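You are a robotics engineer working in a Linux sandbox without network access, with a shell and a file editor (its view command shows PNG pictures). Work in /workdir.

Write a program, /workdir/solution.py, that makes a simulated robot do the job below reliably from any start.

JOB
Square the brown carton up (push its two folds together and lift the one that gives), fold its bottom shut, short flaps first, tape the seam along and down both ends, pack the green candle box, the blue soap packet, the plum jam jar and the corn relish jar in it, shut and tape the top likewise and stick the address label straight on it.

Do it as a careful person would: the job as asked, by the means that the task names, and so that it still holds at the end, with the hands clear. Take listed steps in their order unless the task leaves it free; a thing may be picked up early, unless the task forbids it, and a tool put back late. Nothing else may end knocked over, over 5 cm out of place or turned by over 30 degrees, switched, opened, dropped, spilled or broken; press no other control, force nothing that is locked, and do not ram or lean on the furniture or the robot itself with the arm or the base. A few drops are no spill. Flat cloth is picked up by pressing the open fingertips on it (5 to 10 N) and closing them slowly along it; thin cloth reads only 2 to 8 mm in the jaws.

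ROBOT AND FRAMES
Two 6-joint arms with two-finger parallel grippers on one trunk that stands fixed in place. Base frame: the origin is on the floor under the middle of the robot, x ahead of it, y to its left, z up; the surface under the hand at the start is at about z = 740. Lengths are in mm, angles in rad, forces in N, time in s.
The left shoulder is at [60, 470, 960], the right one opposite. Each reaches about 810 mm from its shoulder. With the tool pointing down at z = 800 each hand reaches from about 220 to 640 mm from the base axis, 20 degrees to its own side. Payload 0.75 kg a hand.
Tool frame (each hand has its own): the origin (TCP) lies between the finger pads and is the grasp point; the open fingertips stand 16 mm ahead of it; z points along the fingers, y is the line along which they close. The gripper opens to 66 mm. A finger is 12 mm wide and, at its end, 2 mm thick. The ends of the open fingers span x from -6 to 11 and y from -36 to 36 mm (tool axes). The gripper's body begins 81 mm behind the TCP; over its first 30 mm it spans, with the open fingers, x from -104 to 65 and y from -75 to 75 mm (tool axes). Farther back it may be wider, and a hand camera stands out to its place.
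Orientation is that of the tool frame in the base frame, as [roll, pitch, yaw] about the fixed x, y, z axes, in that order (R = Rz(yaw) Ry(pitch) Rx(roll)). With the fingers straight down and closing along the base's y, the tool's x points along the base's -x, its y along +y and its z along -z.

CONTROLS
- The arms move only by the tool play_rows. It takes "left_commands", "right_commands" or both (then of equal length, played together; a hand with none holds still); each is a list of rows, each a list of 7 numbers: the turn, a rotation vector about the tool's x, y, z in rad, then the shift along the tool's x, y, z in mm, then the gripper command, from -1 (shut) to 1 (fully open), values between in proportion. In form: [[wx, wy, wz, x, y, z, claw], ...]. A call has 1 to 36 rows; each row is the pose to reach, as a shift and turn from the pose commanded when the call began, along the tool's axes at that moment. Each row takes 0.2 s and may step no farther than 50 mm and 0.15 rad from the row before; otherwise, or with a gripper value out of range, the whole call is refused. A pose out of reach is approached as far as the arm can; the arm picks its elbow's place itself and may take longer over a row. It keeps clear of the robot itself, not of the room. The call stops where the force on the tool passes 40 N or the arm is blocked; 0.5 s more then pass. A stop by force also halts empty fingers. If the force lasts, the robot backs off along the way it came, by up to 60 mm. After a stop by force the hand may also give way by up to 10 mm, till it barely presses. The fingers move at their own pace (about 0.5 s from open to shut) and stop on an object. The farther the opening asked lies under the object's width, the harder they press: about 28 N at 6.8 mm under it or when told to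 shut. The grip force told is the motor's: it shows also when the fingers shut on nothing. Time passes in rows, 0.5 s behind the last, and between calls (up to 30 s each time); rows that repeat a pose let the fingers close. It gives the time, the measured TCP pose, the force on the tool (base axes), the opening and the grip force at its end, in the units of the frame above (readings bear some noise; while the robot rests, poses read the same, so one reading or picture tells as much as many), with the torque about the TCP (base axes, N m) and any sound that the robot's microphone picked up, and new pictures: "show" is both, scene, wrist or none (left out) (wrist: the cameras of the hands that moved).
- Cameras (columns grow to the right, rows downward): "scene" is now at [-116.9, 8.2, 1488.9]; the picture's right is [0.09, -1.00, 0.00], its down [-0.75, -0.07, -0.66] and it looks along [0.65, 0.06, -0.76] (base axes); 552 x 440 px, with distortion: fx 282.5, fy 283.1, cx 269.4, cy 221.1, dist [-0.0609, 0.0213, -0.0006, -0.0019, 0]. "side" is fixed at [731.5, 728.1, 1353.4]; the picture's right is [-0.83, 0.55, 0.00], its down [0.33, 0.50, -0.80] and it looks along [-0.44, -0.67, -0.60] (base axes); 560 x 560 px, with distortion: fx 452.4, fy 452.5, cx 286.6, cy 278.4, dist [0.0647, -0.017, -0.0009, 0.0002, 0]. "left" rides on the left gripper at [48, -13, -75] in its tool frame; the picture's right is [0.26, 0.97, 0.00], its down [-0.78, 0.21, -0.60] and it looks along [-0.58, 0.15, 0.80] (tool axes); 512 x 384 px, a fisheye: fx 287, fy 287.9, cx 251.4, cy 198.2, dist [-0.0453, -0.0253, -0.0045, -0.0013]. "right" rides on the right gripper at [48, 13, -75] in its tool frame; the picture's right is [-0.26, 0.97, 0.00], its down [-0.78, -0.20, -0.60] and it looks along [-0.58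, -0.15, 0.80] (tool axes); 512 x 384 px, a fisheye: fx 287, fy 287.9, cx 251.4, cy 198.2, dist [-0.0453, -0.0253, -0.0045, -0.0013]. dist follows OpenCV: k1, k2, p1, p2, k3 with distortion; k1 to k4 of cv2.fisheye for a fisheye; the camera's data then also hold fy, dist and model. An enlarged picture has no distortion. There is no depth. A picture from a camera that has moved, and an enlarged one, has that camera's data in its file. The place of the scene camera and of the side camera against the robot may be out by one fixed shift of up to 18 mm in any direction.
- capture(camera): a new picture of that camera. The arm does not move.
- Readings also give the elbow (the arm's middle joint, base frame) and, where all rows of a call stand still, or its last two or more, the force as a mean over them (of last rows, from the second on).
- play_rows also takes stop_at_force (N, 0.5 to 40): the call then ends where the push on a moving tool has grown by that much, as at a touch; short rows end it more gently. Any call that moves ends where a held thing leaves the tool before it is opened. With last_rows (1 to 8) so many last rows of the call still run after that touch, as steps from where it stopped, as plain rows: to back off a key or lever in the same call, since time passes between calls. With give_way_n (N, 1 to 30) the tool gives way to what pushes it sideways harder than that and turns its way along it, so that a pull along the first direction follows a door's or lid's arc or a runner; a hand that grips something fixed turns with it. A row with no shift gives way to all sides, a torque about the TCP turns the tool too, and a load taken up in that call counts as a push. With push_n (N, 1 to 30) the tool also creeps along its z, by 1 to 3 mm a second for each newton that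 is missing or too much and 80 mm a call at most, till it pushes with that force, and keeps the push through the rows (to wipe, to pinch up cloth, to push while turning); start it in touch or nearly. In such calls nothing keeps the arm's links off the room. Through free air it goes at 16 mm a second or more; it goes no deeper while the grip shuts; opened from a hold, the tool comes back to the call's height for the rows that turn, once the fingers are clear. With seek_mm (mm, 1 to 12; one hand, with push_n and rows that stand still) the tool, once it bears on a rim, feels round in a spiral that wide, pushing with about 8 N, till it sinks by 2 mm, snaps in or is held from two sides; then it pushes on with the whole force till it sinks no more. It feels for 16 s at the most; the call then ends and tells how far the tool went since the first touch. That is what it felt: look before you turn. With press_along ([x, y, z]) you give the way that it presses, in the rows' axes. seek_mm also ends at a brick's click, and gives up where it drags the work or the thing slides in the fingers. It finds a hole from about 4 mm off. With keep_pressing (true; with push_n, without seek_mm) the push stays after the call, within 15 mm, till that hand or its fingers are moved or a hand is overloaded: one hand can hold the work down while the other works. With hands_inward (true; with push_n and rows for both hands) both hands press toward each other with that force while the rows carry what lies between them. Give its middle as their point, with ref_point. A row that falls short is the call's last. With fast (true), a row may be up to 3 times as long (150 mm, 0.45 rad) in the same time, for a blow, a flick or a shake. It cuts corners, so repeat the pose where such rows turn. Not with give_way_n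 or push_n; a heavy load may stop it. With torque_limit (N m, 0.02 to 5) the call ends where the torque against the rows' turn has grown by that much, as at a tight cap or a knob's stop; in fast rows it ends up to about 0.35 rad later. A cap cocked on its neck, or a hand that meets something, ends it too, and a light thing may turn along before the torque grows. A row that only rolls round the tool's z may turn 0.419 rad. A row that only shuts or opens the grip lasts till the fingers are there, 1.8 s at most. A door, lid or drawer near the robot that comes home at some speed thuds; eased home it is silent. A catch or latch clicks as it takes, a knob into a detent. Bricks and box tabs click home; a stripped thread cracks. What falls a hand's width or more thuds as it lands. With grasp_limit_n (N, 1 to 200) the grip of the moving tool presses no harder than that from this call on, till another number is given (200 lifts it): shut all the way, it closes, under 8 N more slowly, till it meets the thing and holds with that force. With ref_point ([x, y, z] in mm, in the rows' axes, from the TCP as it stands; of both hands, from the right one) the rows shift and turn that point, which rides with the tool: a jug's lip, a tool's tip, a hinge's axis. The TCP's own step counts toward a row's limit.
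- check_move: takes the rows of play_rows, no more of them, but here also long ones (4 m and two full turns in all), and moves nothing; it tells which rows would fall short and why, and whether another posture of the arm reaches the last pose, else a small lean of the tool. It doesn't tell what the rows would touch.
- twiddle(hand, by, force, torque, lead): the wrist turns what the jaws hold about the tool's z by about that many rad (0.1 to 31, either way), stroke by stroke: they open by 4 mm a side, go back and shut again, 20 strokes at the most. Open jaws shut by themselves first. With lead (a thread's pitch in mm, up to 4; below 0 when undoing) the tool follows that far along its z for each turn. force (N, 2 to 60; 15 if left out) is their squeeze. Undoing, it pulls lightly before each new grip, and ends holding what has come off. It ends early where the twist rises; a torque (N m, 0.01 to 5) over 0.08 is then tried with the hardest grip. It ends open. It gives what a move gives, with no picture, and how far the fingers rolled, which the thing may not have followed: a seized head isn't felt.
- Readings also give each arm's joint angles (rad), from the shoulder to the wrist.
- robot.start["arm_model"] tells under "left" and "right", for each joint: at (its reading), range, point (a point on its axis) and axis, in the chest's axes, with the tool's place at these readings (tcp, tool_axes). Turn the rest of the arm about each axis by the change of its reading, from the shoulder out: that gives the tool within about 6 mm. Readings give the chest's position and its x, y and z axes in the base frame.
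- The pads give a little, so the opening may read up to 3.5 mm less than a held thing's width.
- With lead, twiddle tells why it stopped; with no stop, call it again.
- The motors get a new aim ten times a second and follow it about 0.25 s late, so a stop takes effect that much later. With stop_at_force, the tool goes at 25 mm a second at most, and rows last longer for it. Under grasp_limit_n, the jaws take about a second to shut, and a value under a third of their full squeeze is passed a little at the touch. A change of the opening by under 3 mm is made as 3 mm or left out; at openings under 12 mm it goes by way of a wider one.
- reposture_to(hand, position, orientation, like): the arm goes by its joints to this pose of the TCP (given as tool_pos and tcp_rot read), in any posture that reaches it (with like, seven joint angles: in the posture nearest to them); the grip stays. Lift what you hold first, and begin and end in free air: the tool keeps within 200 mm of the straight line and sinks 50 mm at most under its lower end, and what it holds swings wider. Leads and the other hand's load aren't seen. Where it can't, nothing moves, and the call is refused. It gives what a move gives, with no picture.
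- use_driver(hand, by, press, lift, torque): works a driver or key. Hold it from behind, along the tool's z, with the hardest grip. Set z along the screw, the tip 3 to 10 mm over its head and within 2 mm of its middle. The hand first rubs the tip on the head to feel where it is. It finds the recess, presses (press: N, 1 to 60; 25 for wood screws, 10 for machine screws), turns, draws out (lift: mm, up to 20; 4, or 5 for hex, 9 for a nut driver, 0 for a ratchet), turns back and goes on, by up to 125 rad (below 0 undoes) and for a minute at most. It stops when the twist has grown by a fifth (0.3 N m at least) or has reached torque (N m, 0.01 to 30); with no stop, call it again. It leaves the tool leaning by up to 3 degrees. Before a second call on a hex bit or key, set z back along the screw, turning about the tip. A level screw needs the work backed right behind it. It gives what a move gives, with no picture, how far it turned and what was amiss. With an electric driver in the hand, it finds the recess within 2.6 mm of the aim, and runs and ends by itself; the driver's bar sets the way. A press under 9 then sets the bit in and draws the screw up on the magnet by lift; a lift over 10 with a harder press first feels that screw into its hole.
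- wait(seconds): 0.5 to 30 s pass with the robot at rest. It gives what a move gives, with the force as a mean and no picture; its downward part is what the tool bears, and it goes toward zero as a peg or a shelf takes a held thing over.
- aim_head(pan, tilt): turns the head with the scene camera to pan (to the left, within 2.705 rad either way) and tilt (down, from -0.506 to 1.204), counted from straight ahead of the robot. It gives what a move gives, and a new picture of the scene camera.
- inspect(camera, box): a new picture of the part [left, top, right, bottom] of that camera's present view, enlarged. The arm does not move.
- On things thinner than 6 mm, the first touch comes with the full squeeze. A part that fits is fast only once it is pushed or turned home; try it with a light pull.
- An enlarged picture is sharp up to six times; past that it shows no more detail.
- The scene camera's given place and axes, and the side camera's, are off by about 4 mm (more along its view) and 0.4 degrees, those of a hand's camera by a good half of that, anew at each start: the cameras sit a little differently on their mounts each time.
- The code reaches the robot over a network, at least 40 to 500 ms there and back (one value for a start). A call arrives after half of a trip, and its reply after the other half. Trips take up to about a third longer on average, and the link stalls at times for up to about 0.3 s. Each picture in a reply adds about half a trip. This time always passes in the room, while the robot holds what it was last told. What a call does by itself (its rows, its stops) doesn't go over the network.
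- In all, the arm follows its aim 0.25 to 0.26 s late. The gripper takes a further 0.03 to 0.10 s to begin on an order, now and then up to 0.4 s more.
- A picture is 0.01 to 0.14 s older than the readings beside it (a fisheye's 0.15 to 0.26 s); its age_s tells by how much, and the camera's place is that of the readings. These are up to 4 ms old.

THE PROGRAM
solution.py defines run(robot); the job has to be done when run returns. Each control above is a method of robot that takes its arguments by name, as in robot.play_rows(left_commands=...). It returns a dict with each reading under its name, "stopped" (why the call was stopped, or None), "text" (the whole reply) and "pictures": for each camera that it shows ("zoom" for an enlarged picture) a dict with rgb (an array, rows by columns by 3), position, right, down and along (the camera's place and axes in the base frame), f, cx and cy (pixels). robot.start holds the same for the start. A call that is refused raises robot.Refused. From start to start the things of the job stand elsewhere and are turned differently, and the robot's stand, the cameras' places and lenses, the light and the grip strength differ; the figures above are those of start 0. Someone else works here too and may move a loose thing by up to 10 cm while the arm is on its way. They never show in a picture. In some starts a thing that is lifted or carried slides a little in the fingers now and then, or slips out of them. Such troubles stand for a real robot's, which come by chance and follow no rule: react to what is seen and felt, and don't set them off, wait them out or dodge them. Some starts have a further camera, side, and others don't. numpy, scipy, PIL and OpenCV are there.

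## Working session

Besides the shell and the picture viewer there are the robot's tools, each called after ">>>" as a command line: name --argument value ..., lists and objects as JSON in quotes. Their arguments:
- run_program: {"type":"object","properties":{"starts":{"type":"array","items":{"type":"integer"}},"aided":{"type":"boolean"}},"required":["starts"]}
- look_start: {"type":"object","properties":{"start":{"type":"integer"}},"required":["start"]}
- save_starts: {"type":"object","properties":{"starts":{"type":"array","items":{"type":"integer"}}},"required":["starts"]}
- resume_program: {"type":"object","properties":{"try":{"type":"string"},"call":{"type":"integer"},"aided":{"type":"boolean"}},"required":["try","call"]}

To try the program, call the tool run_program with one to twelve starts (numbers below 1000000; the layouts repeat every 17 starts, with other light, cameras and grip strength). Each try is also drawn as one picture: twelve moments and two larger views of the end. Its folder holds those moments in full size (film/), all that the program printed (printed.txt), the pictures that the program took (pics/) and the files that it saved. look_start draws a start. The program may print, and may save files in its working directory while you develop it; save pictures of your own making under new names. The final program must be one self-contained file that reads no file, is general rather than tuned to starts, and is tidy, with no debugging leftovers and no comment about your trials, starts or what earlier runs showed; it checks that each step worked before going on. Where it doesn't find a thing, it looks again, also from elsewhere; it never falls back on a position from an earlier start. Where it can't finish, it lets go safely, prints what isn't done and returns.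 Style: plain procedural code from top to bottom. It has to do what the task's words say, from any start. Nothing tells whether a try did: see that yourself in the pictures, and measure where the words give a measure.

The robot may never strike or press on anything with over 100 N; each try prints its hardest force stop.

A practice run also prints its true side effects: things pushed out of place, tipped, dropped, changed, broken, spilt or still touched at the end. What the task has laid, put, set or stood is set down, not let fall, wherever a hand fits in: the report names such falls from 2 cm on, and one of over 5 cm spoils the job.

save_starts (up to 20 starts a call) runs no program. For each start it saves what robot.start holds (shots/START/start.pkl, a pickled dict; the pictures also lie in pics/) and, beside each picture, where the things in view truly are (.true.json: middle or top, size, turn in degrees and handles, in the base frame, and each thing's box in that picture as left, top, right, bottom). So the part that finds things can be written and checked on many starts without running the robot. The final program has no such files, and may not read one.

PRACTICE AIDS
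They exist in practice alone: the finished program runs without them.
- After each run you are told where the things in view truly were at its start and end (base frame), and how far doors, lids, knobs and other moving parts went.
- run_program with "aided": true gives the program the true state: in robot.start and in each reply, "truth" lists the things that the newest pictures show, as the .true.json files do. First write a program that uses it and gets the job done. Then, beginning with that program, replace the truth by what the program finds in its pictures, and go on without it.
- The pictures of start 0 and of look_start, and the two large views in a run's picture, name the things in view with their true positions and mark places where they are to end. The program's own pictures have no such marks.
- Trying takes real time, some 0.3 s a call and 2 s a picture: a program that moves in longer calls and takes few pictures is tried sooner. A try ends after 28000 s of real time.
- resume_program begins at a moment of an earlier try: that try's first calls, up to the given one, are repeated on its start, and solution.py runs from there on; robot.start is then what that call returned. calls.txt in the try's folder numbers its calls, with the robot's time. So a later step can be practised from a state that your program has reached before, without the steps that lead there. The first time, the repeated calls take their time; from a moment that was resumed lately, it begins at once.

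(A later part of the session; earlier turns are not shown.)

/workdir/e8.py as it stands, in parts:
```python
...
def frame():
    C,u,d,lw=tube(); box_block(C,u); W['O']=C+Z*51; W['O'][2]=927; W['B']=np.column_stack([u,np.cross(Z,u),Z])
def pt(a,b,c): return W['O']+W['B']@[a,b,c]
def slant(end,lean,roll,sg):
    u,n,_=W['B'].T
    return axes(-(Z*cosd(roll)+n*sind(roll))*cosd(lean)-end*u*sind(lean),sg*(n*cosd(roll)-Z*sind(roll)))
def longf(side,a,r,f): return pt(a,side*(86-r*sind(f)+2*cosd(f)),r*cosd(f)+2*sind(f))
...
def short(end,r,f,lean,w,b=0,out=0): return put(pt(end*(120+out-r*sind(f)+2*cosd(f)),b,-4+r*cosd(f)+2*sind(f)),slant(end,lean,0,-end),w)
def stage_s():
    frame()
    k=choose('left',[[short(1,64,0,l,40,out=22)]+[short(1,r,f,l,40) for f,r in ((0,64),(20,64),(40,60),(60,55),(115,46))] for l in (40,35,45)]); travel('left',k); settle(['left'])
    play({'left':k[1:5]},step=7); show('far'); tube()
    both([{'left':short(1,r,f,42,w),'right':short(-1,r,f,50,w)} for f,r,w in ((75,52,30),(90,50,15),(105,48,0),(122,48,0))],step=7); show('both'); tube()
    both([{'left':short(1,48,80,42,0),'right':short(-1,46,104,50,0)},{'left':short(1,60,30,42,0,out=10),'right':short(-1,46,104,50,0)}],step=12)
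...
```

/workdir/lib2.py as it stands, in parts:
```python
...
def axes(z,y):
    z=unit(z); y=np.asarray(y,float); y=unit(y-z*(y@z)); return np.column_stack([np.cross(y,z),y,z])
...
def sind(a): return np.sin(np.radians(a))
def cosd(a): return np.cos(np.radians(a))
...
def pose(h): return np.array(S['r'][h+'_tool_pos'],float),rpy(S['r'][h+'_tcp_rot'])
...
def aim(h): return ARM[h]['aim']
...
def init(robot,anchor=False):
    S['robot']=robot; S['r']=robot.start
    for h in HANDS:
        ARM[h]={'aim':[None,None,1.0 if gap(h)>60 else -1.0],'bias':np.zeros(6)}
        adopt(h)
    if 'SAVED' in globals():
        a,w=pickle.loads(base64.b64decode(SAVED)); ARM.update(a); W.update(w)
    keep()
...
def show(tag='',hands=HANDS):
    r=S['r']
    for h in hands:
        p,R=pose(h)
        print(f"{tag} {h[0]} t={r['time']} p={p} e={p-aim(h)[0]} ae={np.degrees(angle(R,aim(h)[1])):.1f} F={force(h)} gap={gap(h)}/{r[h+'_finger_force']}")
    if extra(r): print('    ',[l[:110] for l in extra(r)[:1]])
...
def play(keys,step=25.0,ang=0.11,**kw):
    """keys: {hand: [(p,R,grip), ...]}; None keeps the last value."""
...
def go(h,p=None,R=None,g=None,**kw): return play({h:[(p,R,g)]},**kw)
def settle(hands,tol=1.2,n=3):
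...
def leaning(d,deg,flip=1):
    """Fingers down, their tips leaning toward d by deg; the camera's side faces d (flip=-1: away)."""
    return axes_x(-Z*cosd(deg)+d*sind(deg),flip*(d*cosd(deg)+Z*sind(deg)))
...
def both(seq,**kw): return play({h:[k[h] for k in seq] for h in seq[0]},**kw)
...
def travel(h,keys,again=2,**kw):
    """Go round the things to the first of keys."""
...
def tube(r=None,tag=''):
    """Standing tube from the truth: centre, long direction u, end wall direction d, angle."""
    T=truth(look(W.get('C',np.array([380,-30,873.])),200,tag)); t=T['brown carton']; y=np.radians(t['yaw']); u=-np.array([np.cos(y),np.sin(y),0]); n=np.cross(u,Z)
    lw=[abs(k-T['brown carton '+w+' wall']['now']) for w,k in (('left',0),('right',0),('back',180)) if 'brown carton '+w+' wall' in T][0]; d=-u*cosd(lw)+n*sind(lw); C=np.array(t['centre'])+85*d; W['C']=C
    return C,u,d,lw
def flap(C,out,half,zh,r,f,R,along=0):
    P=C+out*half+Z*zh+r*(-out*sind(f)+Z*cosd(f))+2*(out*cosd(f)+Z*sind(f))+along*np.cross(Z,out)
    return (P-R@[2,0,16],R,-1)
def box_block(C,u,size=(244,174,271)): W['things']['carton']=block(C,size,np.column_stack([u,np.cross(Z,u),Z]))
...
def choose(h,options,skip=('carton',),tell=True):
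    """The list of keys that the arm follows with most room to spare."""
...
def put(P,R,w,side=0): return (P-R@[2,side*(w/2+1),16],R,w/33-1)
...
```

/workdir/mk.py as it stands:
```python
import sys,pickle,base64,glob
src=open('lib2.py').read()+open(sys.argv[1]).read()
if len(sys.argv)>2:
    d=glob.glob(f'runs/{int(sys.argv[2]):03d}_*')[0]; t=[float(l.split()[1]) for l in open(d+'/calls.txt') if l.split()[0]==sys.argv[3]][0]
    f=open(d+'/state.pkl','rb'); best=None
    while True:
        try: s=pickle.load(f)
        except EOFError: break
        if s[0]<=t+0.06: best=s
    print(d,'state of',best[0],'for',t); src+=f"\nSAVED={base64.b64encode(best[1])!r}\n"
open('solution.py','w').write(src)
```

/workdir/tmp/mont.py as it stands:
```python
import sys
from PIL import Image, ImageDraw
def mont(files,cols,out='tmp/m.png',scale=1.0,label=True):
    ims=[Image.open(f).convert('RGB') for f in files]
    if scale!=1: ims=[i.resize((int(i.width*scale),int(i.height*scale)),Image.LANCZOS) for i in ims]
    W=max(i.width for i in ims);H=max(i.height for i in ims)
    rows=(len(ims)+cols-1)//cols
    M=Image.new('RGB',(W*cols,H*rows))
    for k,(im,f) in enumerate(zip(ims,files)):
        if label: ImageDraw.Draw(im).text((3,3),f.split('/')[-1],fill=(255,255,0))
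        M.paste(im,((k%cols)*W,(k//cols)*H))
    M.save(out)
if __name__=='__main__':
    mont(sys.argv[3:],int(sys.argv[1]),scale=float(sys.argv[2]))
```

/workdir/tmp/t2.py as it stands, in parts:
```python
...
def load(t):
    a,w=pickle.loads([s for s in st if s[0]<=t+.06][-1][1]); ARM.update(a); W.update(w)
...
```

```bash
cd /workdir
python3 - <<'E'
import json,glob
f=sorted(glob.glob('/workdir/shots/3/pics/*scene*.true.json'))[0]
d=json.load(open(f))
for t in d['things']:
    print({k:v for k,v in t.items() if k!='box'})
print([k for k in d if k!='things'])
E
tail -25 runs/044_start3/printed.txt | cut -c1-220; sed -n 55,70p runs/044_start3/calls.txt
```

```text
{'name': 'brown carton', 'centre': [415.0, 5.0, 742.0], 'size': [240.0, 101.0, 4.0], 'yaw': -90.0, 'tilt': 0, 'foot_top_z': [740.0, 743.0]}
{'name': 'green candle box', 'centre': [415.0, 325.0, 760.0], 'size': [100.0, 40.0, 40.0], 'yaw': 98.0, 'tilt': 0, 'foot_top_z': [740.0, 780.0]}
{'name': 'brown carton inside', 'top': [370.0, 5.0, 828.0], 'size': [228.0, 158.0], 'yaw': -90.0}
{'name': 'blue soap packet', 'centre': [410.0, 198.0, 755.0], 'size': [70.0, 45.0, 30.0], 'yaw': -4.0, 'tilt': 0, 'foot_top_z': [740.0, 770.0]}
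{'name': 'plum jam jar', 'centre': [311.0, 368.0, 773.0], 'size': [52.0, 52.0, 67.0], 'yaw': 159.0, 'tilt': 0, 'foot_top_z': [740.0, 807.0]}
{'name': 'corn relish jar', 'centre': [305.0, 205.0, 773.0], 'size': [52.0, 52.0, 67.0], 'yaw': -90.0, 'tilt': 0, 'foot_top_z': [740.0, 807.0]}
{'name': 'address label', 'centre': [495.0, -400.0, 815.0], 'size': [76.0, 114.0, 0.0], 'yaw': -90.0, 'tilt': 0, 'foot_top_z': [814.0, 816.0]}
{'name': 'red tape gun', 'centre': [550.0, 306.0, 769.0], 'size': [307.0, 125.0, 58.0], 'yaw': -82.0, 'tilt': 0, 'foot_top_z': [740.0, 798.0], 'handles': [[520.0, 396.0, 769.0]]}
{'name': 'brown carton front bottom flap', 'centre': [321.0, 5.0, 742.0], 'handles': [[286.0, 44.0, 742.0]], 'moves': 'turns', 'axis': [0.0, 1.0, 0.0], 'pivot': [364.0, 5.0, 742.0], 'now': 0.0, 'shut_open': [90.0, 0.0]}
{'name': 'brown carton left bottom flap', 'centre': [325.0, 40.0, 749.0], 'handles': [[290.0, 13.0, 750.0]], 'moves': 'turns', 'axis': [0.0, -1.0, 0.03], 'pivot': [368.0, 40.0, 749.0], 'now': 0.0, 'shut_open': [90.0, 0.0]}
{'name': 'brown carton back bottom flap', 'centre': [321.0, -165.0, 752.0], 'handles': [[286.0, -204.0, 752.0]], 'moves': 'turns', 'axis': [0.0, -1.0, 0.0], 'pivot': [364.0, -165.0, 752.0], 'now': 0.0, 'shut_open': [90.0, 0.0]}
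{'name': 'brown carton left wall', 'centre': [415.0, 40.0, 749.0], 'moves': 'turns', 'axis': [-1.0, 0.0, 0.0], 'pivot': [415.0, -45.0, 750.0], 'now': 2.0, 'shut_open': [90.0, 0.0]}
{'name': 'brown carton back wall', 'centre': [415.0, -165.0, 752.0], 'moves': 'turns', 'axis': [-1.0, 0.0, 0.0], 'pivot': [415.0, -285.0, 750.0], 'now': 178.0, 'shut_open': [90.0, 0.0]}
{'name': 'brown carton left top flap', 'centre': [505.0, 40.0, 749.0], 'handles': [[540.0, 40.0, 749.0]], 'moves': 'turns', 'axis': [0.0, 1.0, -0.03], 'pivot': [462.0, 40.0, 749.0], 'now': 0.0, 'shut_open': [90.0, 0.0]}
{'name': 'brown carton front top flap', 'centre': [509.0, 5.0, 742.0], 'handles': [[544.0, 5.0, 742.0]], 'moves': 'turns', 'axis': [0.0, -1.0, 0.0], 'pivot': [466.0, 5.0, 742.0], 'now': 0.0, 'shut_open': [90.0, 0.0]}
{'name': 'brown carton back top flap', 'centre': [509.0, -165.0, 752.0], 'handles': [[544.0, -165.0, 752.0]], 'moves': 'turns', 'axis': [0.0, 1.0, 0.0], 'pivot': [466.0, -165.0, 752.0], 'now': 0.0, 'shut_open': [90.0, 0.0]}
['time_s']
near l t=145.8 p=[ 319.    75.8 1004.1] e=[1.9 2.9 2. ] ae=1.0 F=[-2.5  3.  -1.1] gap=2.3/24.4
near r t=145.8 p=[295.1 -80.6 924.4] e=[ 0.6 -2.8  0.5] ae=0.2 F=[2.6 4.7 2.1] gap=0.0/19.1
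 TRUTH c=[296.0, 41.0, 876.0] yaw=-128.0 tilt=90 z=[826.0, 927.0]  bbf=-1 bw=92 fbf=-1 ftf=3 lbf=-0 lw=88 rbf=113 rtf=-0 rw=88
 TRUTH c=[295.0, 41.0, 877.0] yaw=-128.0 tilt=90 z=[826.0, 928.0]  bbf=-1 btf=-0 bw=92 fbf=-1 ftf=3 lbf=-0 rbf=113 rtf=-0 rw=88
left option 0 margin 0.36 clear 132 q4 0.85
6 l t=166.5 p=[486.3  -1.  943.4] e=[-1.2  0.7 -2. ] ae=0.6 F=[ 2.  -1.5  1.1] gap=65.9/0.1
6 r t=166.5 p=[294.8 -82.4 922.2] e=[ 0.3 -4.6 -1.7] ae=0.4 F=[2.1 3.5 0.6] gap=0.0/18.9
 TRUTH c=[289.0, 5.0, 876.0] yaw=-139.0 tilt=90 z=[826.0, 927.0]  bbf=-1 bw=92 fbf=-1 lbf=0 ltf=0 lw=88 rbf=102 rtf=-0 rw=88
11 l t=169.2 p=[477.3   8.3 937.3] e=[1.8 0.2 1.4] ae=0.8 F=[-0.1  0.  -3. ] gap=25.7/0.1
11 r t=169.2 p=[294.8 -82.4 922.2] e=[ 0.3 -4.6 -1.7] ae=0.4 F=[2.1 3.8 0.7] gap=0.0/19.1
 TRUTH c=[289.0, 5.0, 876.0] yaw=-139.0 tilt=90 z=[826.0, 927.0]  bbf=-1 bw=92 fbf=-1 lbf=0 ltf=0 lw=88 rbf=102 rtf=-0 rw=88
16 l t=172.6 p=[458.8  23.4 949.8] e=[-0.5 -1.1  1.2] ae=0.6 F=[-3.8  4.   0.3] gap=0.0/17.8
16 r t=172.6 p=[294.8 -82.4 922.2] e=[ 0.3 -4.6 -1.7] ae=0.4 F=[ 2.4  2.8 -0.2] gap=0.0/18.9
 TRUTH c=[273.0, 7.0, 876.0] yaw=-133.0 tilt=90 z=[826.0, 927.0]  bbf=-1 bw=92 fbf=-1 lbf=1 ltf=0 lw=88 rbf=102 rtf=-0 rw=88
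 TRUTH c=[270.0, 5.0, 876.0] yaw=-133.0 tilt=90 z=[826.0, 927.0]  bbf=-1 bw=92 fbf=-1 lbf=1 ltf=0 lw=88 rbf=86 rtf=-0 rw=88
right option 3 margin 0.89 clear 105 q4 0.19
took l t=185.3 p=[457.1  21.9 949.6] e=[-2.2 -2.6  1. ] ae=0.7 F=[-3.6  2.9  0.3] gap=0.0/17.1
took r t=185.3 p=[ 328.5 -109.9  974.2] e=[-0.2 -0.9 -1.9] ae=0.3 F=[0.6 0.3 1.6] gap=0.0/19.2
 TRUTH c=[270.0, 5.0, 876.0] yaw=-133.0 tilt=90 z=[826.0, 927.0]  bbf=-1 btf=0 bw=92 fbf=-1 lbf=1 ltf=0 lw=88 rbf=86 rw=88
 TRUTH c=[270.0, 5.0, 876.0] yaw=-133.0 tilt=90 z=[826.0, 927.0]  bbf=-1 btf=0 bw=92 fbf=-1 lbf=1 ltf=0 lw=88 rbf=86 rw=88
!! 191.2 ['stopped in row 8 (right hand): the force on the tool passed its limit at 42 N (the readings are from after the stop); the commanded pose is now the measured one']
down l t=191.2 p=[498.4  65.9 958.5] e=[-1.9 -2.5 -0.1] ae=0.6 F=[ 0.   0.5 -0.2] gap=10.1/0.0
down r t=191.2 p=[325.6 -96.3 975.4] e=[0. 0. 0.] ae=0.0 F=[1.4 0.  4.7] gap=0.0/0.0
     ['stopped in row 8 (right hand): the force on the tool passed its limit at 42 N (the readings are from after the']
 TRUTH c=[271.0, 7.0, 876.0] yaw=-132.0 tilt=90 z=[826.0, 927.0]  bbf=5 btf=0 bw=91 fbf=-1 lbf=1 ltf=0 lw=89 rbf=72 rw=89
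55 129.1 s play_rows
56 134.2 s play_rows
57 134.3 s inspect
58 135.2 s play_rows
59 136.1 s play_rows
60 143.0 s play_rows
61 143.9 s play_rows
62 144.9 s play_rows
63 145.8 s play_rows
64 146.0 s inspect
65 147.9 s play_rows
66 148.0 s inspect
67 153.6 s play_rows
68 158.7 s play_rows
69 159.5 s play_rows
70 160.4 s play_rows
```

```bash
cd /workdir && python3 - <<'E'
s=open('e8.py').read()
s=s[:s.index('def stage_s')]
s+='''
def stage_far():
    frame()
    R=slant(-1,55,0,1)
    play({'right':[short(-1,48,80,55,0),short(-1,52,50,55,10),put(pt(-128,0,48),R,40),put(pt(-140,0,10),R,56),put(pt(-136,0,-22),R,56)]},step=14)
    frame(); go('right',*put(pt(-129,0,-22),R,56),step=5); settle(['right']); show('stop',['right'])
    play({'left':[(aim('left')[0],None,1),(aim('left')[0]+Z*60,None,1)]})
    frame()
    k=choose('left',[[short(1,64,0,l,40,out=22)]+[short(1,r,f,l,w) for f,r,w in ((0,64,40),(20,64,40),(40,60,40),(60,56,30),(80,52,15),(100,48,0))]+[short(1,46,f,32,0) for f in (115,130)] for l in (40,35,45)]); travel('left',k); settle(['left'])
    play({'left':k[1:5]},step=7); show('far'); tube()
    play({'left':k[5:]},step=7); settle(['left'],n=1); show('far'); tube()
    play({'left':[short(1,48,95,35,0),short(1,54,50,35,0),short(1,70,20,35,0)]},step=14)
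def stage_b():
    frame()
    def keys(lean,sg):
        K=[put(pt(90,-45,66),slant(1,lean,32,sg),66,sg)]
        K+=[put(pt(a,b,c),slant(1,lean,30,sg),66,sg) for a,b,c in ((84,-62,60),(78,-64,25),(76,-70,-10))]
        K+=[put(pt(76,-76,-10),slant(1,lean,ro,sg),w,sg) for w,ro in ((58,31),(50,33),(42,35),(34,39),(26,43))]
        K+=[put(pt(80,b,c),slant(1,lean,ro,sg),w,sg) for b,c,w,ro in ((-75,-3,19,48),(-71,5,12,53),(-66,13,5,57),(-65,14,0,58),(-65,14,0,58))]
        return K
    k=choose('left',[keys(l,sg) for l in (45,40,50) for sg in (-1,1)]); travel('left',k); play({'left':k[1:2]},step=14); settle(['left'])
    R=slant(-1,55,0,1)
    play({'right':[put(pt(-140,0,10),R,30),put(pt(-128,0,52),R,0),short(-1,54,40,55,0)]},step=14)
    both([{'left':k[2],'right':short(-1,50,70,55,0)},{'left':k[3],'right':short(-1,48,98,55,0)}],step=6); show('pressed'); tube()
    for a,b in ((4,9),(9,14)):
        play({'left':k[a:b]},step=6); settle(['left'],n=1); show(f'{b}'); tube()
def run(robot):
    init(robot); stage_far(); stage_b()
'''
open('e9.py','w').write(s)
E
python3 mk.py e9.py 44 63 && python3 dry.py 3 2>&1 | cut -c1-200 | grep -v TRUTH
```

```text
runs/044_start3 state of 145.8 for 145.8
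stop r t=6.2 p=[ 273.7 -125.6  915.8] e=[-0.1 -0.4 -0. ] ae=0.0 F=[-0.7  0.5 -1. ] gap=56.0/0.1
     ['']
left option 1 margin 0.47 clear 141 q4 1.38
far l t=14.7 p=[409.9  48.9 967. ] e=[-0.  0.  0.] ae=0.0 F=[0.  0.3 0.1] gap=30.0/0.0
far r t=14.7 p=[ 273.7 -125.6  915.8] e=[-0.1 -0.4 -0. ] ae=0.0 F=[-0.7  0.5 -1. ] gap=56.0/0.1
     ['']
far l t=17.4 p=[416.2  56.9 909.6] e=[ 0. -0.  0.] ae=0.0 F=[0.  0.3 0.1] gap=0.0/0.0
far r t=17.4 p=[ 273.7 -125.6  915.8] e=[-0.1 -0.4 -0. ] ae=0.0 F=[-0.7  0.5 -1. ] gap=56.0/0.1
     ['']
left option 1 margin 0.34 clear 116 q4 0.85
pressed l t=35.4 p=[489.7  -2.5 942.6] e=[ 0. -0.  0.] ae=0.0 F=[0.  0.3 0.1] gap=66.0/0.0
pressed r t=35.4 p=[308.7 -80.9 929.2] e=[-0.1 -0.4  0.1] ae=0.0 F=[-0.7  0.5 -1. ] gap=0.0/0.1
     ['']
9 l t=37.1 p=[477.9   6.8 934. ] e=[ 0.  -0.   0.3] ae=0.0 F=[0.  0.3 0.1] gap=26.0/0.0
9 r t=37.1 p=[308.7 -80.9 929.2] e=[-0.1 -0.4  0.1] ae=0.0 F=[-0.7  0.5 -1. ] gap=0.0/0.1
     ['']
14 l t=39.4 p=[462.8  23.7 947.3] e=[ 0.  -0.   0.2] ae=0.0 F=[0.  0.3 0.1] gap=0.0/0.0
14 r t=39.4 p=[308.7 -80.9 929.2] e=[-0.1 -0.4  0.1] ae=0.0 F=[-0.7  0.5 -1. ] gap=0.0/0.1
     ['']
DRY done 25 calls 39.5 s
```

>>> resume_program --try "044_start3" --call 63 --aided true

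```text
start 3: the program ran to its end; ended at 195 s after 32 calls; force stops 0; side effects: farm carton back bottom is still touched; farm carton right bottom is still touched; farm carton left bottom is still touched; picture: runs/046_start3/film.png
truly, at the start (base frame, mm): brown carton middle [415.0, 5.0, 742.0], turned -90.0 degrees; green candle box middle [415.0, 325.0, 760.0], turned 98.0 degrees; brown carton inside top [370.0, 5.0, 828.0], turned -90.0 degrees; blue soap packet middle [410.0, 198.0, 755.0], turned -4.0 degrees; plum jam jar middle [311.0, 368.0, 773.0], turned 159.0 degrees; corn relish jar middle [305.0, 205.0, 773.0], turned -90.0 degrees; address label middle [495.0, -400.0, 815.0], turned -90.0 degrees; red tape gun middle [550.0, 306.0, 769.0], turned -82.0 degrees; brown carton front bottom flap middle [321.0, 5.0, 742.0], turned to 0.0 degrees (shut 90.0, open 0.0); brown carton left bottom flap middle [325.0, 40.0, 749.0], turned to 0.0 degrees (shut 90.0, open 0.0); brown carton back bottom flap middle [321.0, -165.0, 752.0], turned to 0.0 degrees (shut 90.0, open 0.0); brown carton left wall middle [415.0, 40.0, 749.0], turned to 2.0 degrees (shut 90.0, open 0.0); brown carton back wall middle [415.0, -165.0, 752.0], turned to 178.0 degrees (shut 90.0, open 0.0); brown carton left top flap middle [505.0, 40.0, 749.0], turned to 0.0 degrees (shut 90.0, open 0.0); brown carton front top flap middle [509.0, 5.0, 742.0], turned to 0.0 degrees (shut 90.0, open 0.0); brown carton back top flap middle [509.0, -165.0, 752.0], turned to 0.0 degrees (shut 90.0, open 0.0)
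truly, at the end (base frame, mm): brown carton middle [320.0, 82.0, 879.0], turned -125.0 degrees; green candle box middle [415.0, 325.0, 760.0], turned 98.0 degrees; brown carton inside top [391.0, 35.0, 926.0], turned -125.0 degrees; blue soap packet middle [468.0, 235.0, 755.0], turned -4.0 degrees; plum jam jar middle [311.0, 368.0, 773.0], turned 159.0 degrees; corn relish jar middle [305.0, 205.0, 773.0], turned -90.0 degrees; address label middle [495.0, -400.0, 815.0], turned -90.0 degrees; brown carton right bottom flap middle [344.0, -36.0, 915.0], turned to 110.9 degrees (shut 90.0, open 0.0); brown carton right wall middle [320.0, -70.0, 885.0], turned to 87.7 degrees (shut 90.0, open 0.0); brown carton left bottom flap middle [432.0, 98.0, 927.0], turned to 88.0 degrees (shut 90.0, open 0.0); brown carton back bottom flap middle [432.0, 0.0, 963.0], turned to 47.5 degrees (shut 90.0, open 0.0); brown carton left wall middle [458.0, 131.0, 878.0], turned to 87.7 degrees (shut 90.0, open 0.0); brown carton back wall middle [459.0, -21.0, 884.0], turned to 92.3 degrees (shut 90.0, open 0.0); brown carton front bottom flap middle [318.0, 87.0, 973.0], turned to -1.4 degrees (shut 90.0, open 0.0); brown carton right top flap middle [320.0, -73.0, 795.0], turned to -0.0 degrees (shut 90.0, open 0.0); brown carton left top flap middle [459.0, 127.0, 788.0], turned to -0.0 degrees (shut 90.0, open 0.0)
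truly, parts that move: brown carton front bottom flap turns from 90 (shut) to 0 (open) degrees: 0 at the start, -1.7 to 0 on the way, -1.4 at the end; brown carton left bottom flap turns from 90 (shut) to 0 (open) degrees: 0 at the start, 0 to 112.8 on the way, 88 at the end; brown carton back bottom flap turns from 90 (shut) to 0 (open) degrees: 0 at the start, -1.5 to 47.5 on the way, 47.5 at the end; brown carton left wall turns from 90 (shut) to 0 (open) degrees: 2 at the start, 2 to 87.7 on the way, 87.7 at the end; brown carton back wall turns from 90 (shut) to 0 (open) degrees: 178 at the start, 92.3 to 178 on the way, 92.3 at the end; brown carton left top flap turns from 90 (shut) to 0 (open) degrees: 0 at the start, 0 to 0 on the way, -0 at the end; brown carton front top flap turns from 90 (shut) to 0 (open) degrees: 0 at the start, 0 to 3.1 on the way, 0.7 at the end; brown carton back top flap turns from 90 (shut) to 0 (open) degrees: 0 at the start, -0.1 to 2.5 on the way, 2.5 at the end
 TRUTH c=[296.0, 41.0, 876.0] yaw=-128.0 tilt=90 z=[826.0, 927.0]  bbf=-1 bw=92 fbf=-1 ftf=3 lbf=-0 lw=88 rbf=113 rtf=-0 rw=88
 TRUTH c=[294.0, 41.0, 876.0] yaw=-128.0 tilt=90 z=[826.0, 927.0]  bbf=-1 btf=-0 bw=93 fbf=-1 lbf=-0 lw=87 rbf=65 rtf=-0 rw=87
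stop r t=152.4 p=[ 272.1 -126.4  916.5] e=[ 0.8 -0.4  0.7] ae=0.2 F=[ 1.4  3.9 -2.7] gap=56.2/0.0
 TRUTH c=[294.0, 41.0, 876.0] yaw=-128.0 tilt=90 z=[826.0, 927.0]  bbf=-1 btf=-0 bw=93 fbf=-1 ftf=2 lbf=-0 rbf=62 rtf=-0 rw=87
left option 1 margin 0.48 clear 142 q4 1.37
far l t=162.5 p=[409.   47.2 971.1] e=[ 1.8 -0.9  4.1] ae=0.9 F=[2.8 0.  7.6] gap=30.0/0.0
far r t=162.5 p=[ 270.9 -128.4  914.6] e=[-0.4 -2.4 -1.2] ae=0.3 F=[ 0.9  1.7 -1.7] gap=56.2/0.0
 TRUTH c=[288.0, 36.0, 876.0] yaw=-126.0 tilt=90 z=[826.0, 927.0]  bbf=-1 bw=93 fbf=-1 lbf=60 ltf=-0 lw=87 rbf=62 rtf=-0 rw=87
far l t=166.2 p=[412.8  56.4 909.1] e=[-0.7  0.3 -0.5] ae=0.3 F=[ 1.2 -2.8  4.4] gap=0.0/17.7
far r t=166.2 p=[ 270.9 -128.4  914.6] e=[-0.4 -2.4 -1.2] ae=0.3 F=[ 0.8  3.8 -2.6] gap=56.2/0.1
 TRUTH c=[330.0, 74.0, 876.0] yaw=-127.0 tilt=90 z=[826.0, 927.0]  bbf=-1 bw=92 fbf=-1 ftf=0 lbf=113 ltf=-0 lw=88 rbf=62 rw=88
 TRUTH c=[333.0, 76.0, 876.0] yaw=-127.0 tilt=90 z=[826.0, 927.0]  bbf=-1 bw=93 fbf=-1 lbf=66 ltf=-0 lw=87 rbf=62 rtf=-0 rw=87
left option 1 margin 0.29 clear 112 q4 0.93
pressed l t=187.9 p=[528.3  34.7 951. ] e=[ 1.3 -0.7  8.4] ae=0.9 F=[-8.1  5.2  7.4] gap=65.1/0.2
pressed r t=187.9 p=[349.9 -49.1 933.6] e=[ 2.4 -3.3  4.5] ae=0.9 F=[ 1.9 -0.2  4.6] gap=0.0/19.0
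 TRUTH c=[336.0, 75.0, 876.0] yaw=-127.0 tilt=90 z=[826.0, 927.0]  bbf=-2 btf=2 bw=92 fbf=-1 lbf=102 lw=88 rbf=98 rtf=-0 rw=88
9 l t=191.1 p=[519.6  43.3 948.3] e=[ 4.6 -1.1 14.5] ae=2.1 F=[ 4.8  1.6 19.7] gap=25.0/0.0
9 r t=191.1 p=[349.9 -49.2 933.1] e=[ 2.4 -3.4  4. ] ae=0.9 F=[1.9 1.1 3.3] gap=0.0/19.2
 TRUTH c=[329.0, 78.0, 876.0] yaw=-127.0 tilt=90 z=[826.0, 927.0]  bbf=23 bw=92 fbf=-1 lbf=92 ltf=-0 lw=88 rbf=98 rtf=-0 rw=88
14 l t=194.4 p=[503.9  63.3 948.2] e=[4.4 2.3 1.1] ae=0.8 F=[ 2.5  3.7 14. ] gap=4.7/23.7
14 r t=194.4 p=[345.  -46.4 931.5] e=[-2.5 -0.6  2.4] ae=0.5 F=[-2.4  4.1  2.9] gap=0.0/19.0
 TRUTH c=[320.0, 82.0, 879.0] yaw=-125.0 tilt=89 z=[825.0, 933.0]  bbf=48 bw=92 fbf=-1 lbf=88 ltf=-0 lw=88 rbf=111 rtf=-0 rw=88
```

```bash
cd /workdir && ls runs/046_start3/pics | tail -8; tail -14 runs/046_start3/calls.txt; python3 tmp/mont.py 3 0.8 $(ls runs/046_start3/pics/*zoom*.png | tail -6)
```

```text
112_zoom.json
112_zoom.png
123_zoom.json
123_zoom.png
126_zoom.json
126_zoom.png
129_zoom.json
129_zoom.png
82 178.1 s play_rows
83 179.1 s play_rows
84 180.1 s play_rows
85 180.9 s play_rows
86 181.7 s play_rows
87 184.8 s play_rows
88 187.9 s play_rows
89 188.0 s inspect
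90 189.7 s play_rows
91 191.1 s play_rows
92 191.2 s inspect
93 193.5 s play_rows
94 194.4 s play_rows
95 194.5 s inspect
```

View /workdir/tmp/m.png

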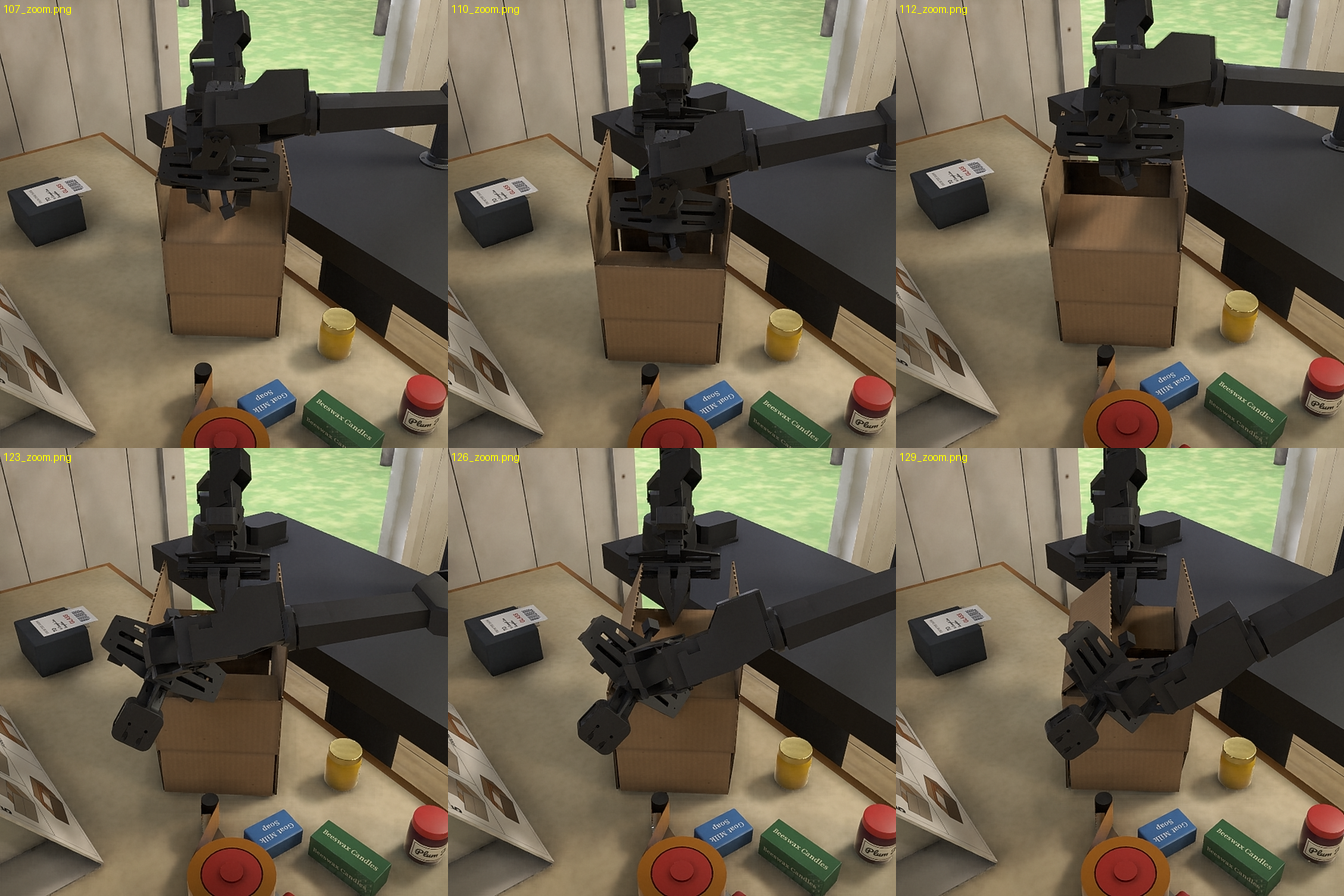

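```bash
cd /workdir
python3 - <<'E'
s=open('e9.py').read()
s=s[:s.index('def run')]
s+='''
def diag(gamma,lean,sg):
    u,n,_=W['B'].T; o=-u*cosd(gamma)-n*sind(gamma); return leaning(-o,lean,sg)
def stage_c():
    go('right',aim('right')[0]-aim('right')[1][:,2]*90,step=12); frame()
    def keys(gamma,lean,sg):
        R=diag(gamma,lean,sg)
        return [put(longf(-1,-15,64,40)+Z*25,R,0)]+[put(longf(-1,-15,64,f),R,0) for f in (42,55,70,90)]+[put(longf(-1,-15,64,90)-Z*8,R,0)]
    kr=choose('right',[keys(g,l,sg) for l in (35,30,45) for g in (45,30,60) for sg in (1,-1)]); travel('right',kr); settle(['right'])
    play({'right':kr[1:3]},step=7); show('took'); tube()
    u,n,_=W['B'].T
    go('left',aim('left')[0],None,-0.6); go('left',aim('left')[0]+u*70+Z*15,step=10); tube(); frame()
    def keys(lean,sg):
        R=leaning(-n,lean,sg)
        return [put(longf(1,-15,64,0)+n*25,R,44)]+[put(longf(1,-15,64,f),R,44) for f in (0,20,40,55,70,90)]+[put(longf(1,-15,64,90)-Z*8,R,44)]
    kl=choose('left',[keys(l,sg) for l in (40,45) for sg in (1,-1)]); travel('left',kl); settle(['left'])
    play({'left':kl[1:5]},step=7); show('front'); tube()
    play({'left':kl[5:],'right':kr[3:]},step=7); show('down'); tube()
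    play({'left':kl[6:2:-1],'right':kr[4::-1]},step=12)
    play({'left':[(aim('left')[0]+n*80+Z*80,)],'right':[(aim('right')[0]+Z*40,)]}); frame()
def stage_d():
    def keys(gamma,lean,sg):
        R=diag(gamma,lean,sg); return [put(pt(30,0,c),R,w) for c,w in ((85,66),(50,66),(20,66),(0,66),(-8,66))]
    k=choose('right',[keys(g,l,sg) for l in (45,50) for g in (30,) for sg in (1,-1)]); travel('right',k); settle(['right'])
    play({'right':k[1:]},step=7); show('held'); tube()
def run(robot):
    init(robot); stage_c(); stage_d()
'''
open('e10.py','w').write(s)
E
python3 mk.py e10.py 46 95 && python3 dry.py 3 2>&1 | cut -c1-200 | grep -v "TRUTH\|\[''\]"
```

```text
runs/046_start3 state of 194.4 for 194.5
right option 1 margin 0.61 clear 177 q4 1.01
took l t=10.9 p=[499.5  61.  947.1] e=[-0. -0. -0.] ae=0.0 F=[0.  0.3 0.1] gap=65.9/0.0
took r t=10.9 p=[408.8  -9.1 980. ] e=[-0.  -0.   0.4] ae=0.0 F=[-0.7  0.5 -1. ] gap=0.0/0.1
left option 1 margin 0.90 clear 132 q4 0.52
front l t=25.0 p=[343.4  43.1 978.8] e=[ 0.  -0.  -0.1] ae=0.0 F=[0.  0.3 0.1] gap=44.0/0.0
front r t=25.0 p=[408.8  -9.1 980. ] e=[-0.  -0.   0.4] ae=0.0 F=[-0.7  0.5 -1. ] gap=0.0/0.1
down l t=27.5 p=[353.8  35.8 934.6] e=[ 0. -0.  0.] ae=0.0 F=[0.  0.3 0.1] gap=44.0/0.0
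down r t=27.5 p=[398.3  -1.8 935.3] e=[0. 0. 0.] ae=0.0 F=[-0.7  0.5 -1. ] gap=0.0/0.1
right option 1 margin 0.59 clear 167 q4 0.69
held l t=37.5 p=[ 268.3   95.8 1071.1] e=[-0.   0.1  0.3] ae=0.1 F=[0.  0.3 0.1] gap=44.0/0.0
held r t=37.5 p=[404.   45.2 931.7] e=[0. 0. 0.] ae=0.0 F=[-0.7  0.5 -1. ] gap=66.0/0.1
DRY done 20 calls 37.6 s
```

>>> resume_program --try "046_start3" --call 95 --aided true

```text
start 3: the program ran to its end; ended at 249 s after 29 calls; force stops 0; side effects: farm carton back bottom is still touched; farm carton front bottom is still touched; picture: runs/047_start3/film.png
truly, at the start (base frame, mm): brown carton middle [415.0, 5.0, 742.0], turned -90.0 degrees; green candle box middle [415.0, 325.0, 760.0], turned 98.0 degrees; brown carton inside top [370.0, 5.0, 828.0], turned -90.0 degrees; blue soap packet middle [410.0, 198.0, 755.0], turned -4.0 degrees; plum jam jar middle [311.0, 368.0, 773.0], turned 159.0 degrees; corn relish jar middle [305.0, 205.0, 773.0], turned -90.0 degrees; address label middle [495.0, -400.0, 815.0], turned -90.0 degrees; red tape gun middle [550.0, 306.0, 769.0], turned -82.0 degrees; brown carton front bottom flap middle [321.0, 5.0, 742.0], turned to 0.0 degrees (shut 90.0, open 0.0); brown carton left bottom flap middle [325.0, 40.0, 749.0], turned to 0.0 degrees (shut 90.0, open 0.0); brown carton back bottom flap middle [321.0, -165.0, 752.0], turned to 0.0 degrees (shut 90.0, open 0.0); brown carton left wall middle [415.0, 40.0, 749.0], turned to 2.0 degrees (shut 90.0, open 0.0); brown carton back wall middle [415.0, -165.0, 752.0], turned to 178.0 degrees (shut 90.0, open 0.0); brown carton left top flap middle [505.0, 40.0, 749.0], turned to 0.0 degrees (shut 90.0,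 open 0.0); brown carton front top flap middle [509.0, 5.0, 742.0], turned to 0.0 degrees (shut 90.0, open 0.0); brown carton back top flap middle [509.0, -165.0, 752.0], turned to 0.0 degrees (shut 90.0, open 0.0)
truly, at the end (base frame, mm): brown carton middle [360.0, 160.0, 876.0], turned -131.0 degrees; green candle box middle [415.0, 325.0, 760.0], turned 98.0 degrees; brown carton inside top [426.0, 103.0, 921.0], turned -131.0 degrees; blue soap packet middle [487.0, 254.0, 755.0], turned -21.0 degrees; plum jam jar middle [311.0, 368.0, 773.0], turned 159.0 degrees; corn relish jar middle [305.0, 205.0, 773.0], turned -90.0 degrees; address label middle [495.0, -400.0, 815.0], turned -90.0 degrees; brown carton back bottom flap middle [456.0, 71.0, 929.0], turned to 87.7 degrees (shut 90.0, open 0.0); brown carton front bottom flap middle [393.0, 131.0, 929.0], turned to 87.1 degrees (shut 90.0, open 0.0); brown carton left bottom flap middle [475.0, 162.0, 923.0], turned to 89.6 degrees (shut 90.0, open 0.0); brown carton right bottom flap middle [374.0, 41.0, 923.0], turned to 89.6 degrees (shut 90.0, open 0.0); brown carton back wall middle [489.0, 43.0, 876.0], turned to 91.4 degrees (shut 90.0, open 0.0); brown carton left wall middle [504.0, 194.0, 876.0], turned to 88.6 degrees (shut 90.0, open 0.0); brown carton right wall middle [345.0, 9.0, 876.0], turned to 88.6 degrees (shut 90.0, open 0.0); brown carton back top flap middle [488.0, 44.0, 783.0], turned to 2.6 degrees (shut 90.0, open 0.0); brown carton left top flap middle [503.0, 193.0, 787.0], turned to 1.5 degrees (shut 90.0, open 0.0)
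truly, parts that move: brown carton front bottom flap turns from 90 (shut) to 0 (open) degrees: 0 at the start, -1.4 to 90.3 on the way, 87.1 at the end; brown carton left bottom flap turns from 90 (shut) to 0 (open) degrees: 0 at the start, 0 to 112.8 on the way, 89.6 at the end; brown carton back bottom flap turns from 90 (shut) to 0 (open) degrees: 0 at the start, -1.5 to 90.3 on the way, 87.7 at the end; brown carton left wall turns from 90 (shut) to 0 (open) degrees: 2 at the start, 2 to 90.2 on the way, 88.6 at the end; brown carton back wall turns from 90 (shut) to 0 (open) degrees: 178 at the start, 89.8 to 178 on the way, 91.4 at the end; brown carton left top flap turns from 90 (shut) to 0 (open) degrees: 0 at the start, 0 to 1.5 on the way, 1.5 at the end; brown carton front top flap turns from 90 (shut) to 0 (open) degrees: 0 at the start, -0.2 to 3.1 on the way, 1.1 at the end; brown carton back top flap turns from 90 (shut) to 0 (open) degrees: 0 at the start, -1.8 to 2.6 on the way, 2.6 at the end
 TRUTH c=[313.0, 82.0, 880.0] yaw=-126.0 tilt=90 z=[825.0, 936.0]  bbf=49 btf=-1 bw=92 fbf=-1 lbf=88 ltf=-0 lw=88 rbf=94 rw=88
right option 1 margin 0.64 clear 177 q4 0.98
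took l t=210.6 p=[496.8  57.4 944.2] e=[-2.7 -3.6 -2.9] ae=1.6 F=[-1.3  3.3 11. ] gap=4.7/24.0
took r t=210.6 p=[404.8 -14.  986.7] e=[ 4.6 -3.3  7.1] ae=1.5 F=[ 6.5 -0.3  6.2] gap=0.0/19.3
 TRUTH c=[312.0, 83.0, 881.0] yaw=-127.0 tilt=90 z=[825.0, 937.0]  bbf=52 btf=-1 bw=92 fbf=-1 lbf=88 ltf=-0 lw=88 rbf=89 rw=88
 TRUTH c=[339.0, 136.0, 878.0] yaw=-128.0 tilt=90 z=[826.0, 931.0]  bbf=44 btf=-2 bw=91 fbf=-1 lbf=87 ltf=1 lw=89 rbf=88 rw=89
 TRUTH c=[339.0, 136.0, 878.0] yaw=-128.0 tilt=90 z=[826.0, 931.0]  bbf=44 btf=-2 bw=91 fbf=-1 lbf=87 ltf=1 lw=89 rbf=88 rw=89
left option 1 margin 0.95 clear 141 q4 0.41
front l t=232.8 p=[361.6  96.  985. ] e=[ 0.  -1.4  6.1] ae=0.9 F=[-7.4  6.8  3.2] gap=44.5/0.0
front r t=232.8 p=[404.9 -14.6 985.9] e=[ 4.7 -3.9  6.3] ae=1.5 F=[ 4.8 -0.4  2. ] gap=0.0/19.1
 TRUTH c=[361.0, 158.0, 876.0] yaw=-132.0 tilt=90 z=[826.0, 927.0]  bbf=39 bw=90 fbf=52 ftf=0 lbf=88 lw=90 rbf=87 rtf=-0 rw=90
down l t=235.5 p=[373.6  86.9 946.9] e=[ 2.  -2.7 12.4] ae=2.0 F=[-3.3  0.7 10.2] gap=44.5/0.1
down r t=235.5 p=[390.3  -1.8 945.6] e=[ 0.4  1.4 10.3] ae=1.6 F=[ 1.5 -3.  13.2] gap=0.0/18.7
 TRUTH c=[362.0, 157.0, 876.0] yaw=-132.0 tilt=90 z=[826.0, 927.0]  bbf=90 bw=90 fbf=90 ftf=-0 lbf=90 lw=90 rbf=90 rtf=-0 rw=90
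 TRUTH c=[359.0, 160.0, 876.0] yaw=-131.0 tilt=90 z=[826.0, 927.0]  bbf=45 btf=2 bw=91 fbf=46 lbf=88 lw=89 rbf=88 rtf=-0 rw=89
right option 3 margin 0.35 clear 125 q4 0.67
held l t=248.6 p=[ 287.3  152.5 1071.5] e=[-0.3  0.9  0.6] ae=0.3 F=[ 1.5 -2.  -0.8] gap=44.5/0.0
held r t=248.6 p=[444.2 114.6 947. ] e=[ 4.8  0.  16.2] ae=2.2 F=[ 2.1  2.8 11.5] gap=65.9/0.1
 TRUTH c=[360.0, 160.0, 876.0] yaw=-131.0 tilt=90 z=[826.0, 927.0]  bbf=88 btf=3 bw=91 fbf=87 lbf=90 ltf=2 lw=89 rbf=90 rw=89
```

```bash
cd /workdir
cat > e11.py <<'E'
def frame():
    C,u,d,lw=tube(); box_block(C,u); W['O']=C+Z*51; W['O'][2]=927; W['B']=np.column_stack([u,np.cross(Z,u),Z])
def pt(a,b,c): return W['O']+W['B']@[a,b,c]
def where(P): return W['B'].T@(P-W['O'])
def slant(end,lean,roll,sg):
    u,n,_=W['B'].T
    return axes(-(Z*cosd(roll)+n*sind(roll))*cosd(lean)-end*u*sind(lean),sg*(n*cosd(roll)-Z*sind(roll)))
def diag(gamma,lean,sg):
    u,n,_=W['B'].T; o=-u*cosd(gamma)-n*sind(gamma); return leaning(-o,lean,sg)
def longf(side,a,r,f): return pt(a,side*(86-r*sind(f)+2*cosd(f)),r*cosd(f)+2*sind(f))
def short(end,r,f,lean,w,b=0,out=0): return put(pt(end*(120+out-r*sind(f)+2*cosd(f)),b,-4+r*cosd(f)+2*sind(f)),slant(end,lean,0,-end),w)
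def stage_far():
    frame()
    R=slant(-1,55,0,1)
    play({'right':[short(-1,48,80,55,0),short(-1,52,50,55,10),put(pt(-128,0,48),R,40),put(pt(-140,0,10),R,56),put(pt(-136,0,-22),R,56)]},step=14)
    frame(); go('right',*put(pt(-129,0,-22),R,56),step=5); settle(['right']); show('stop',['right'])
    play({'left':[(aim('left')[0],None,1),(aim('left')[0]+Z*60,None,1)]})
    frame()
    k=choose('left',[[short(1,64,0,l,40,out=22)]+[short(1,r,f,l,w) for f,r,w in ((0,64,40),(20,64,40),(40,60,40),(60,58,40),(75,56,40),(90,56,40))] for l in (40,35,45)]); travel('left',k); settle(['left'])
    play({'left':k[1:]},step=7); show('far'); tube()
    play({'left':[k[4],k[3],(k[3][0]+Z*30,)]},step=14)
def stage_b():
    frame()
    def keys(lean,sg):
        K=[put(pt(a,b,c),slant(1,lean,ro,sg),66,sg) for a,b,c,ro in ((94,-45,66,32),(90,-62,60,30),(86,-66,30,30),(84,-72,-4,30))]
        K+=[put(pt(84,b,c),slant(1,lean,ro,sg),w,sg) for b,c,w,ro in ((-78,-4,58,31),(-80,-4,50,33),(-80,-4,42,35),(-80,-3,34,39),(-80,-2,26,43),(-79,0,19,48),(-78,2,12,53),(-77,4,5,57),(-76,5,0,60),(-76,5,0,60))]
        return K
    k=choose('left',[keys(l,1) for l in (38,42,34)]); travel('left',k); play({'left':k[1:2]},step=14); settle(['left'])
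    R=slant(-1,55,0,1)
    play({'right':[put(pt(-140,0,10),R,30),put(pt(-128,0,52),R,0),short(-1,54,40,55,0,15)]},step=14)
    both([{'left':k[2],'right':short(-1,52,70,55,0,15)},{'left':k[3],'right':short(-1,52,94,55,0,15)}],step=6); show('pressed'); tube()
    play({'left':k[4:]},step=6); show('scissors'); tube()
def stage_c():
    go('right',aim('right')[0]-aim('right')[1][:,2]*90,step=12); frame()
    def keys(gamma,lean,sg):
        R=diag(gamma,lean,sg)
        return [put(longf(-1,-15,66,35)+Z*25,R,0)]+[put(longf(-1,-15,66,f),R,0) for f in (35,46,70,90)]
    kr=choose('right',[keys(g,l,sg) for l in (35,30,45) for g in (45,30,60) for sg in (1,-1)]); travel('right',kr); settle(['right'])
    play({'right':kr[1:3]},step=7); show('took'); tube()
    u,n,_=W['B'].T
    p,R=pose('left'); y=R[:,1]*np.sign(R[2,1])
    play({'left':[(p+y*3,R,-0.7),(p+y*14-R[:,2]*4,R,-0.1)]},step=4); show('opened'); tube()
    go('left',p+y*14-R[:,2]*85,step=8); frame(); u,n,_=W['B'].T
    a=where(pose('right')[0]+16*pose('right')[1][:,2])[0]; print('a',a)
    def keys(lean,sg):
        R=leaning(-n,lean,sg)
        return [put(longf(1,a,64,0)+n*25,R,44)]+[put(longf(1,a,64,f),R,44) for f in (0,20,40,55,70,90)]
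    kl=choose('left',[keys(l,sg) for l in (40,45) for sg in (1,-1)]); travel('left',kl); settle(['left'])
    kr=[put(longf(-1,a,64,f),aim('right')[1],0) for f in (42,48,52,56,70,90)]
    play({'left':kl[1:],'right':kr},step=7); show('down'); tube()
    play({'left':kl[5:2:-1],'right':kr[4::-2]},step=12)
    play({'left':[(aim('left')[0]+n*80+Z*80,)],'right':[(aim('right')[0]+Z*40,)]}); frame()
def stage_d():
    def keys(gamma,lean,sg):
        R=diag(gamma,lean,sg); return [put(pt(40,0,c),R,w) for c,w in ((85,66),(50,66),(20,66),(0,66),(-8,66))]
    k=choose('right',[keys(g,l,sg) for l in (50,55) for g in (40,) for sg in (1,-1)]); travel('right',k); settle(['right'])
    play({'right':k[1:]},step=7); show('held'); tube()
def run(robot):
    init(robot); stage_far(); stage_b(); stage_c(); stage_d()
E
python3 mk.py e11.py 44 63 && python3 dry.py 3 2>&1 | cut -c1-200 | grep -v "TRUTH\|\[''\]\| [lr] t="
```

```text
runs/044_start3 state of 145.8 for 145.8
left option 1 margin 0.47 clear 165 q4 1.43
left option 0 margin 0.40 clear 124 q4 0.70
right option 1 margin 0.81 clear 185 q4 0.90
a -13.833978363138126
left option 1 margin 0.84 clear 123 q4 0.59
right option 1 margin 0.69 clear 173 q4 0.72
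DRY done 41 calls 79.6 s
```

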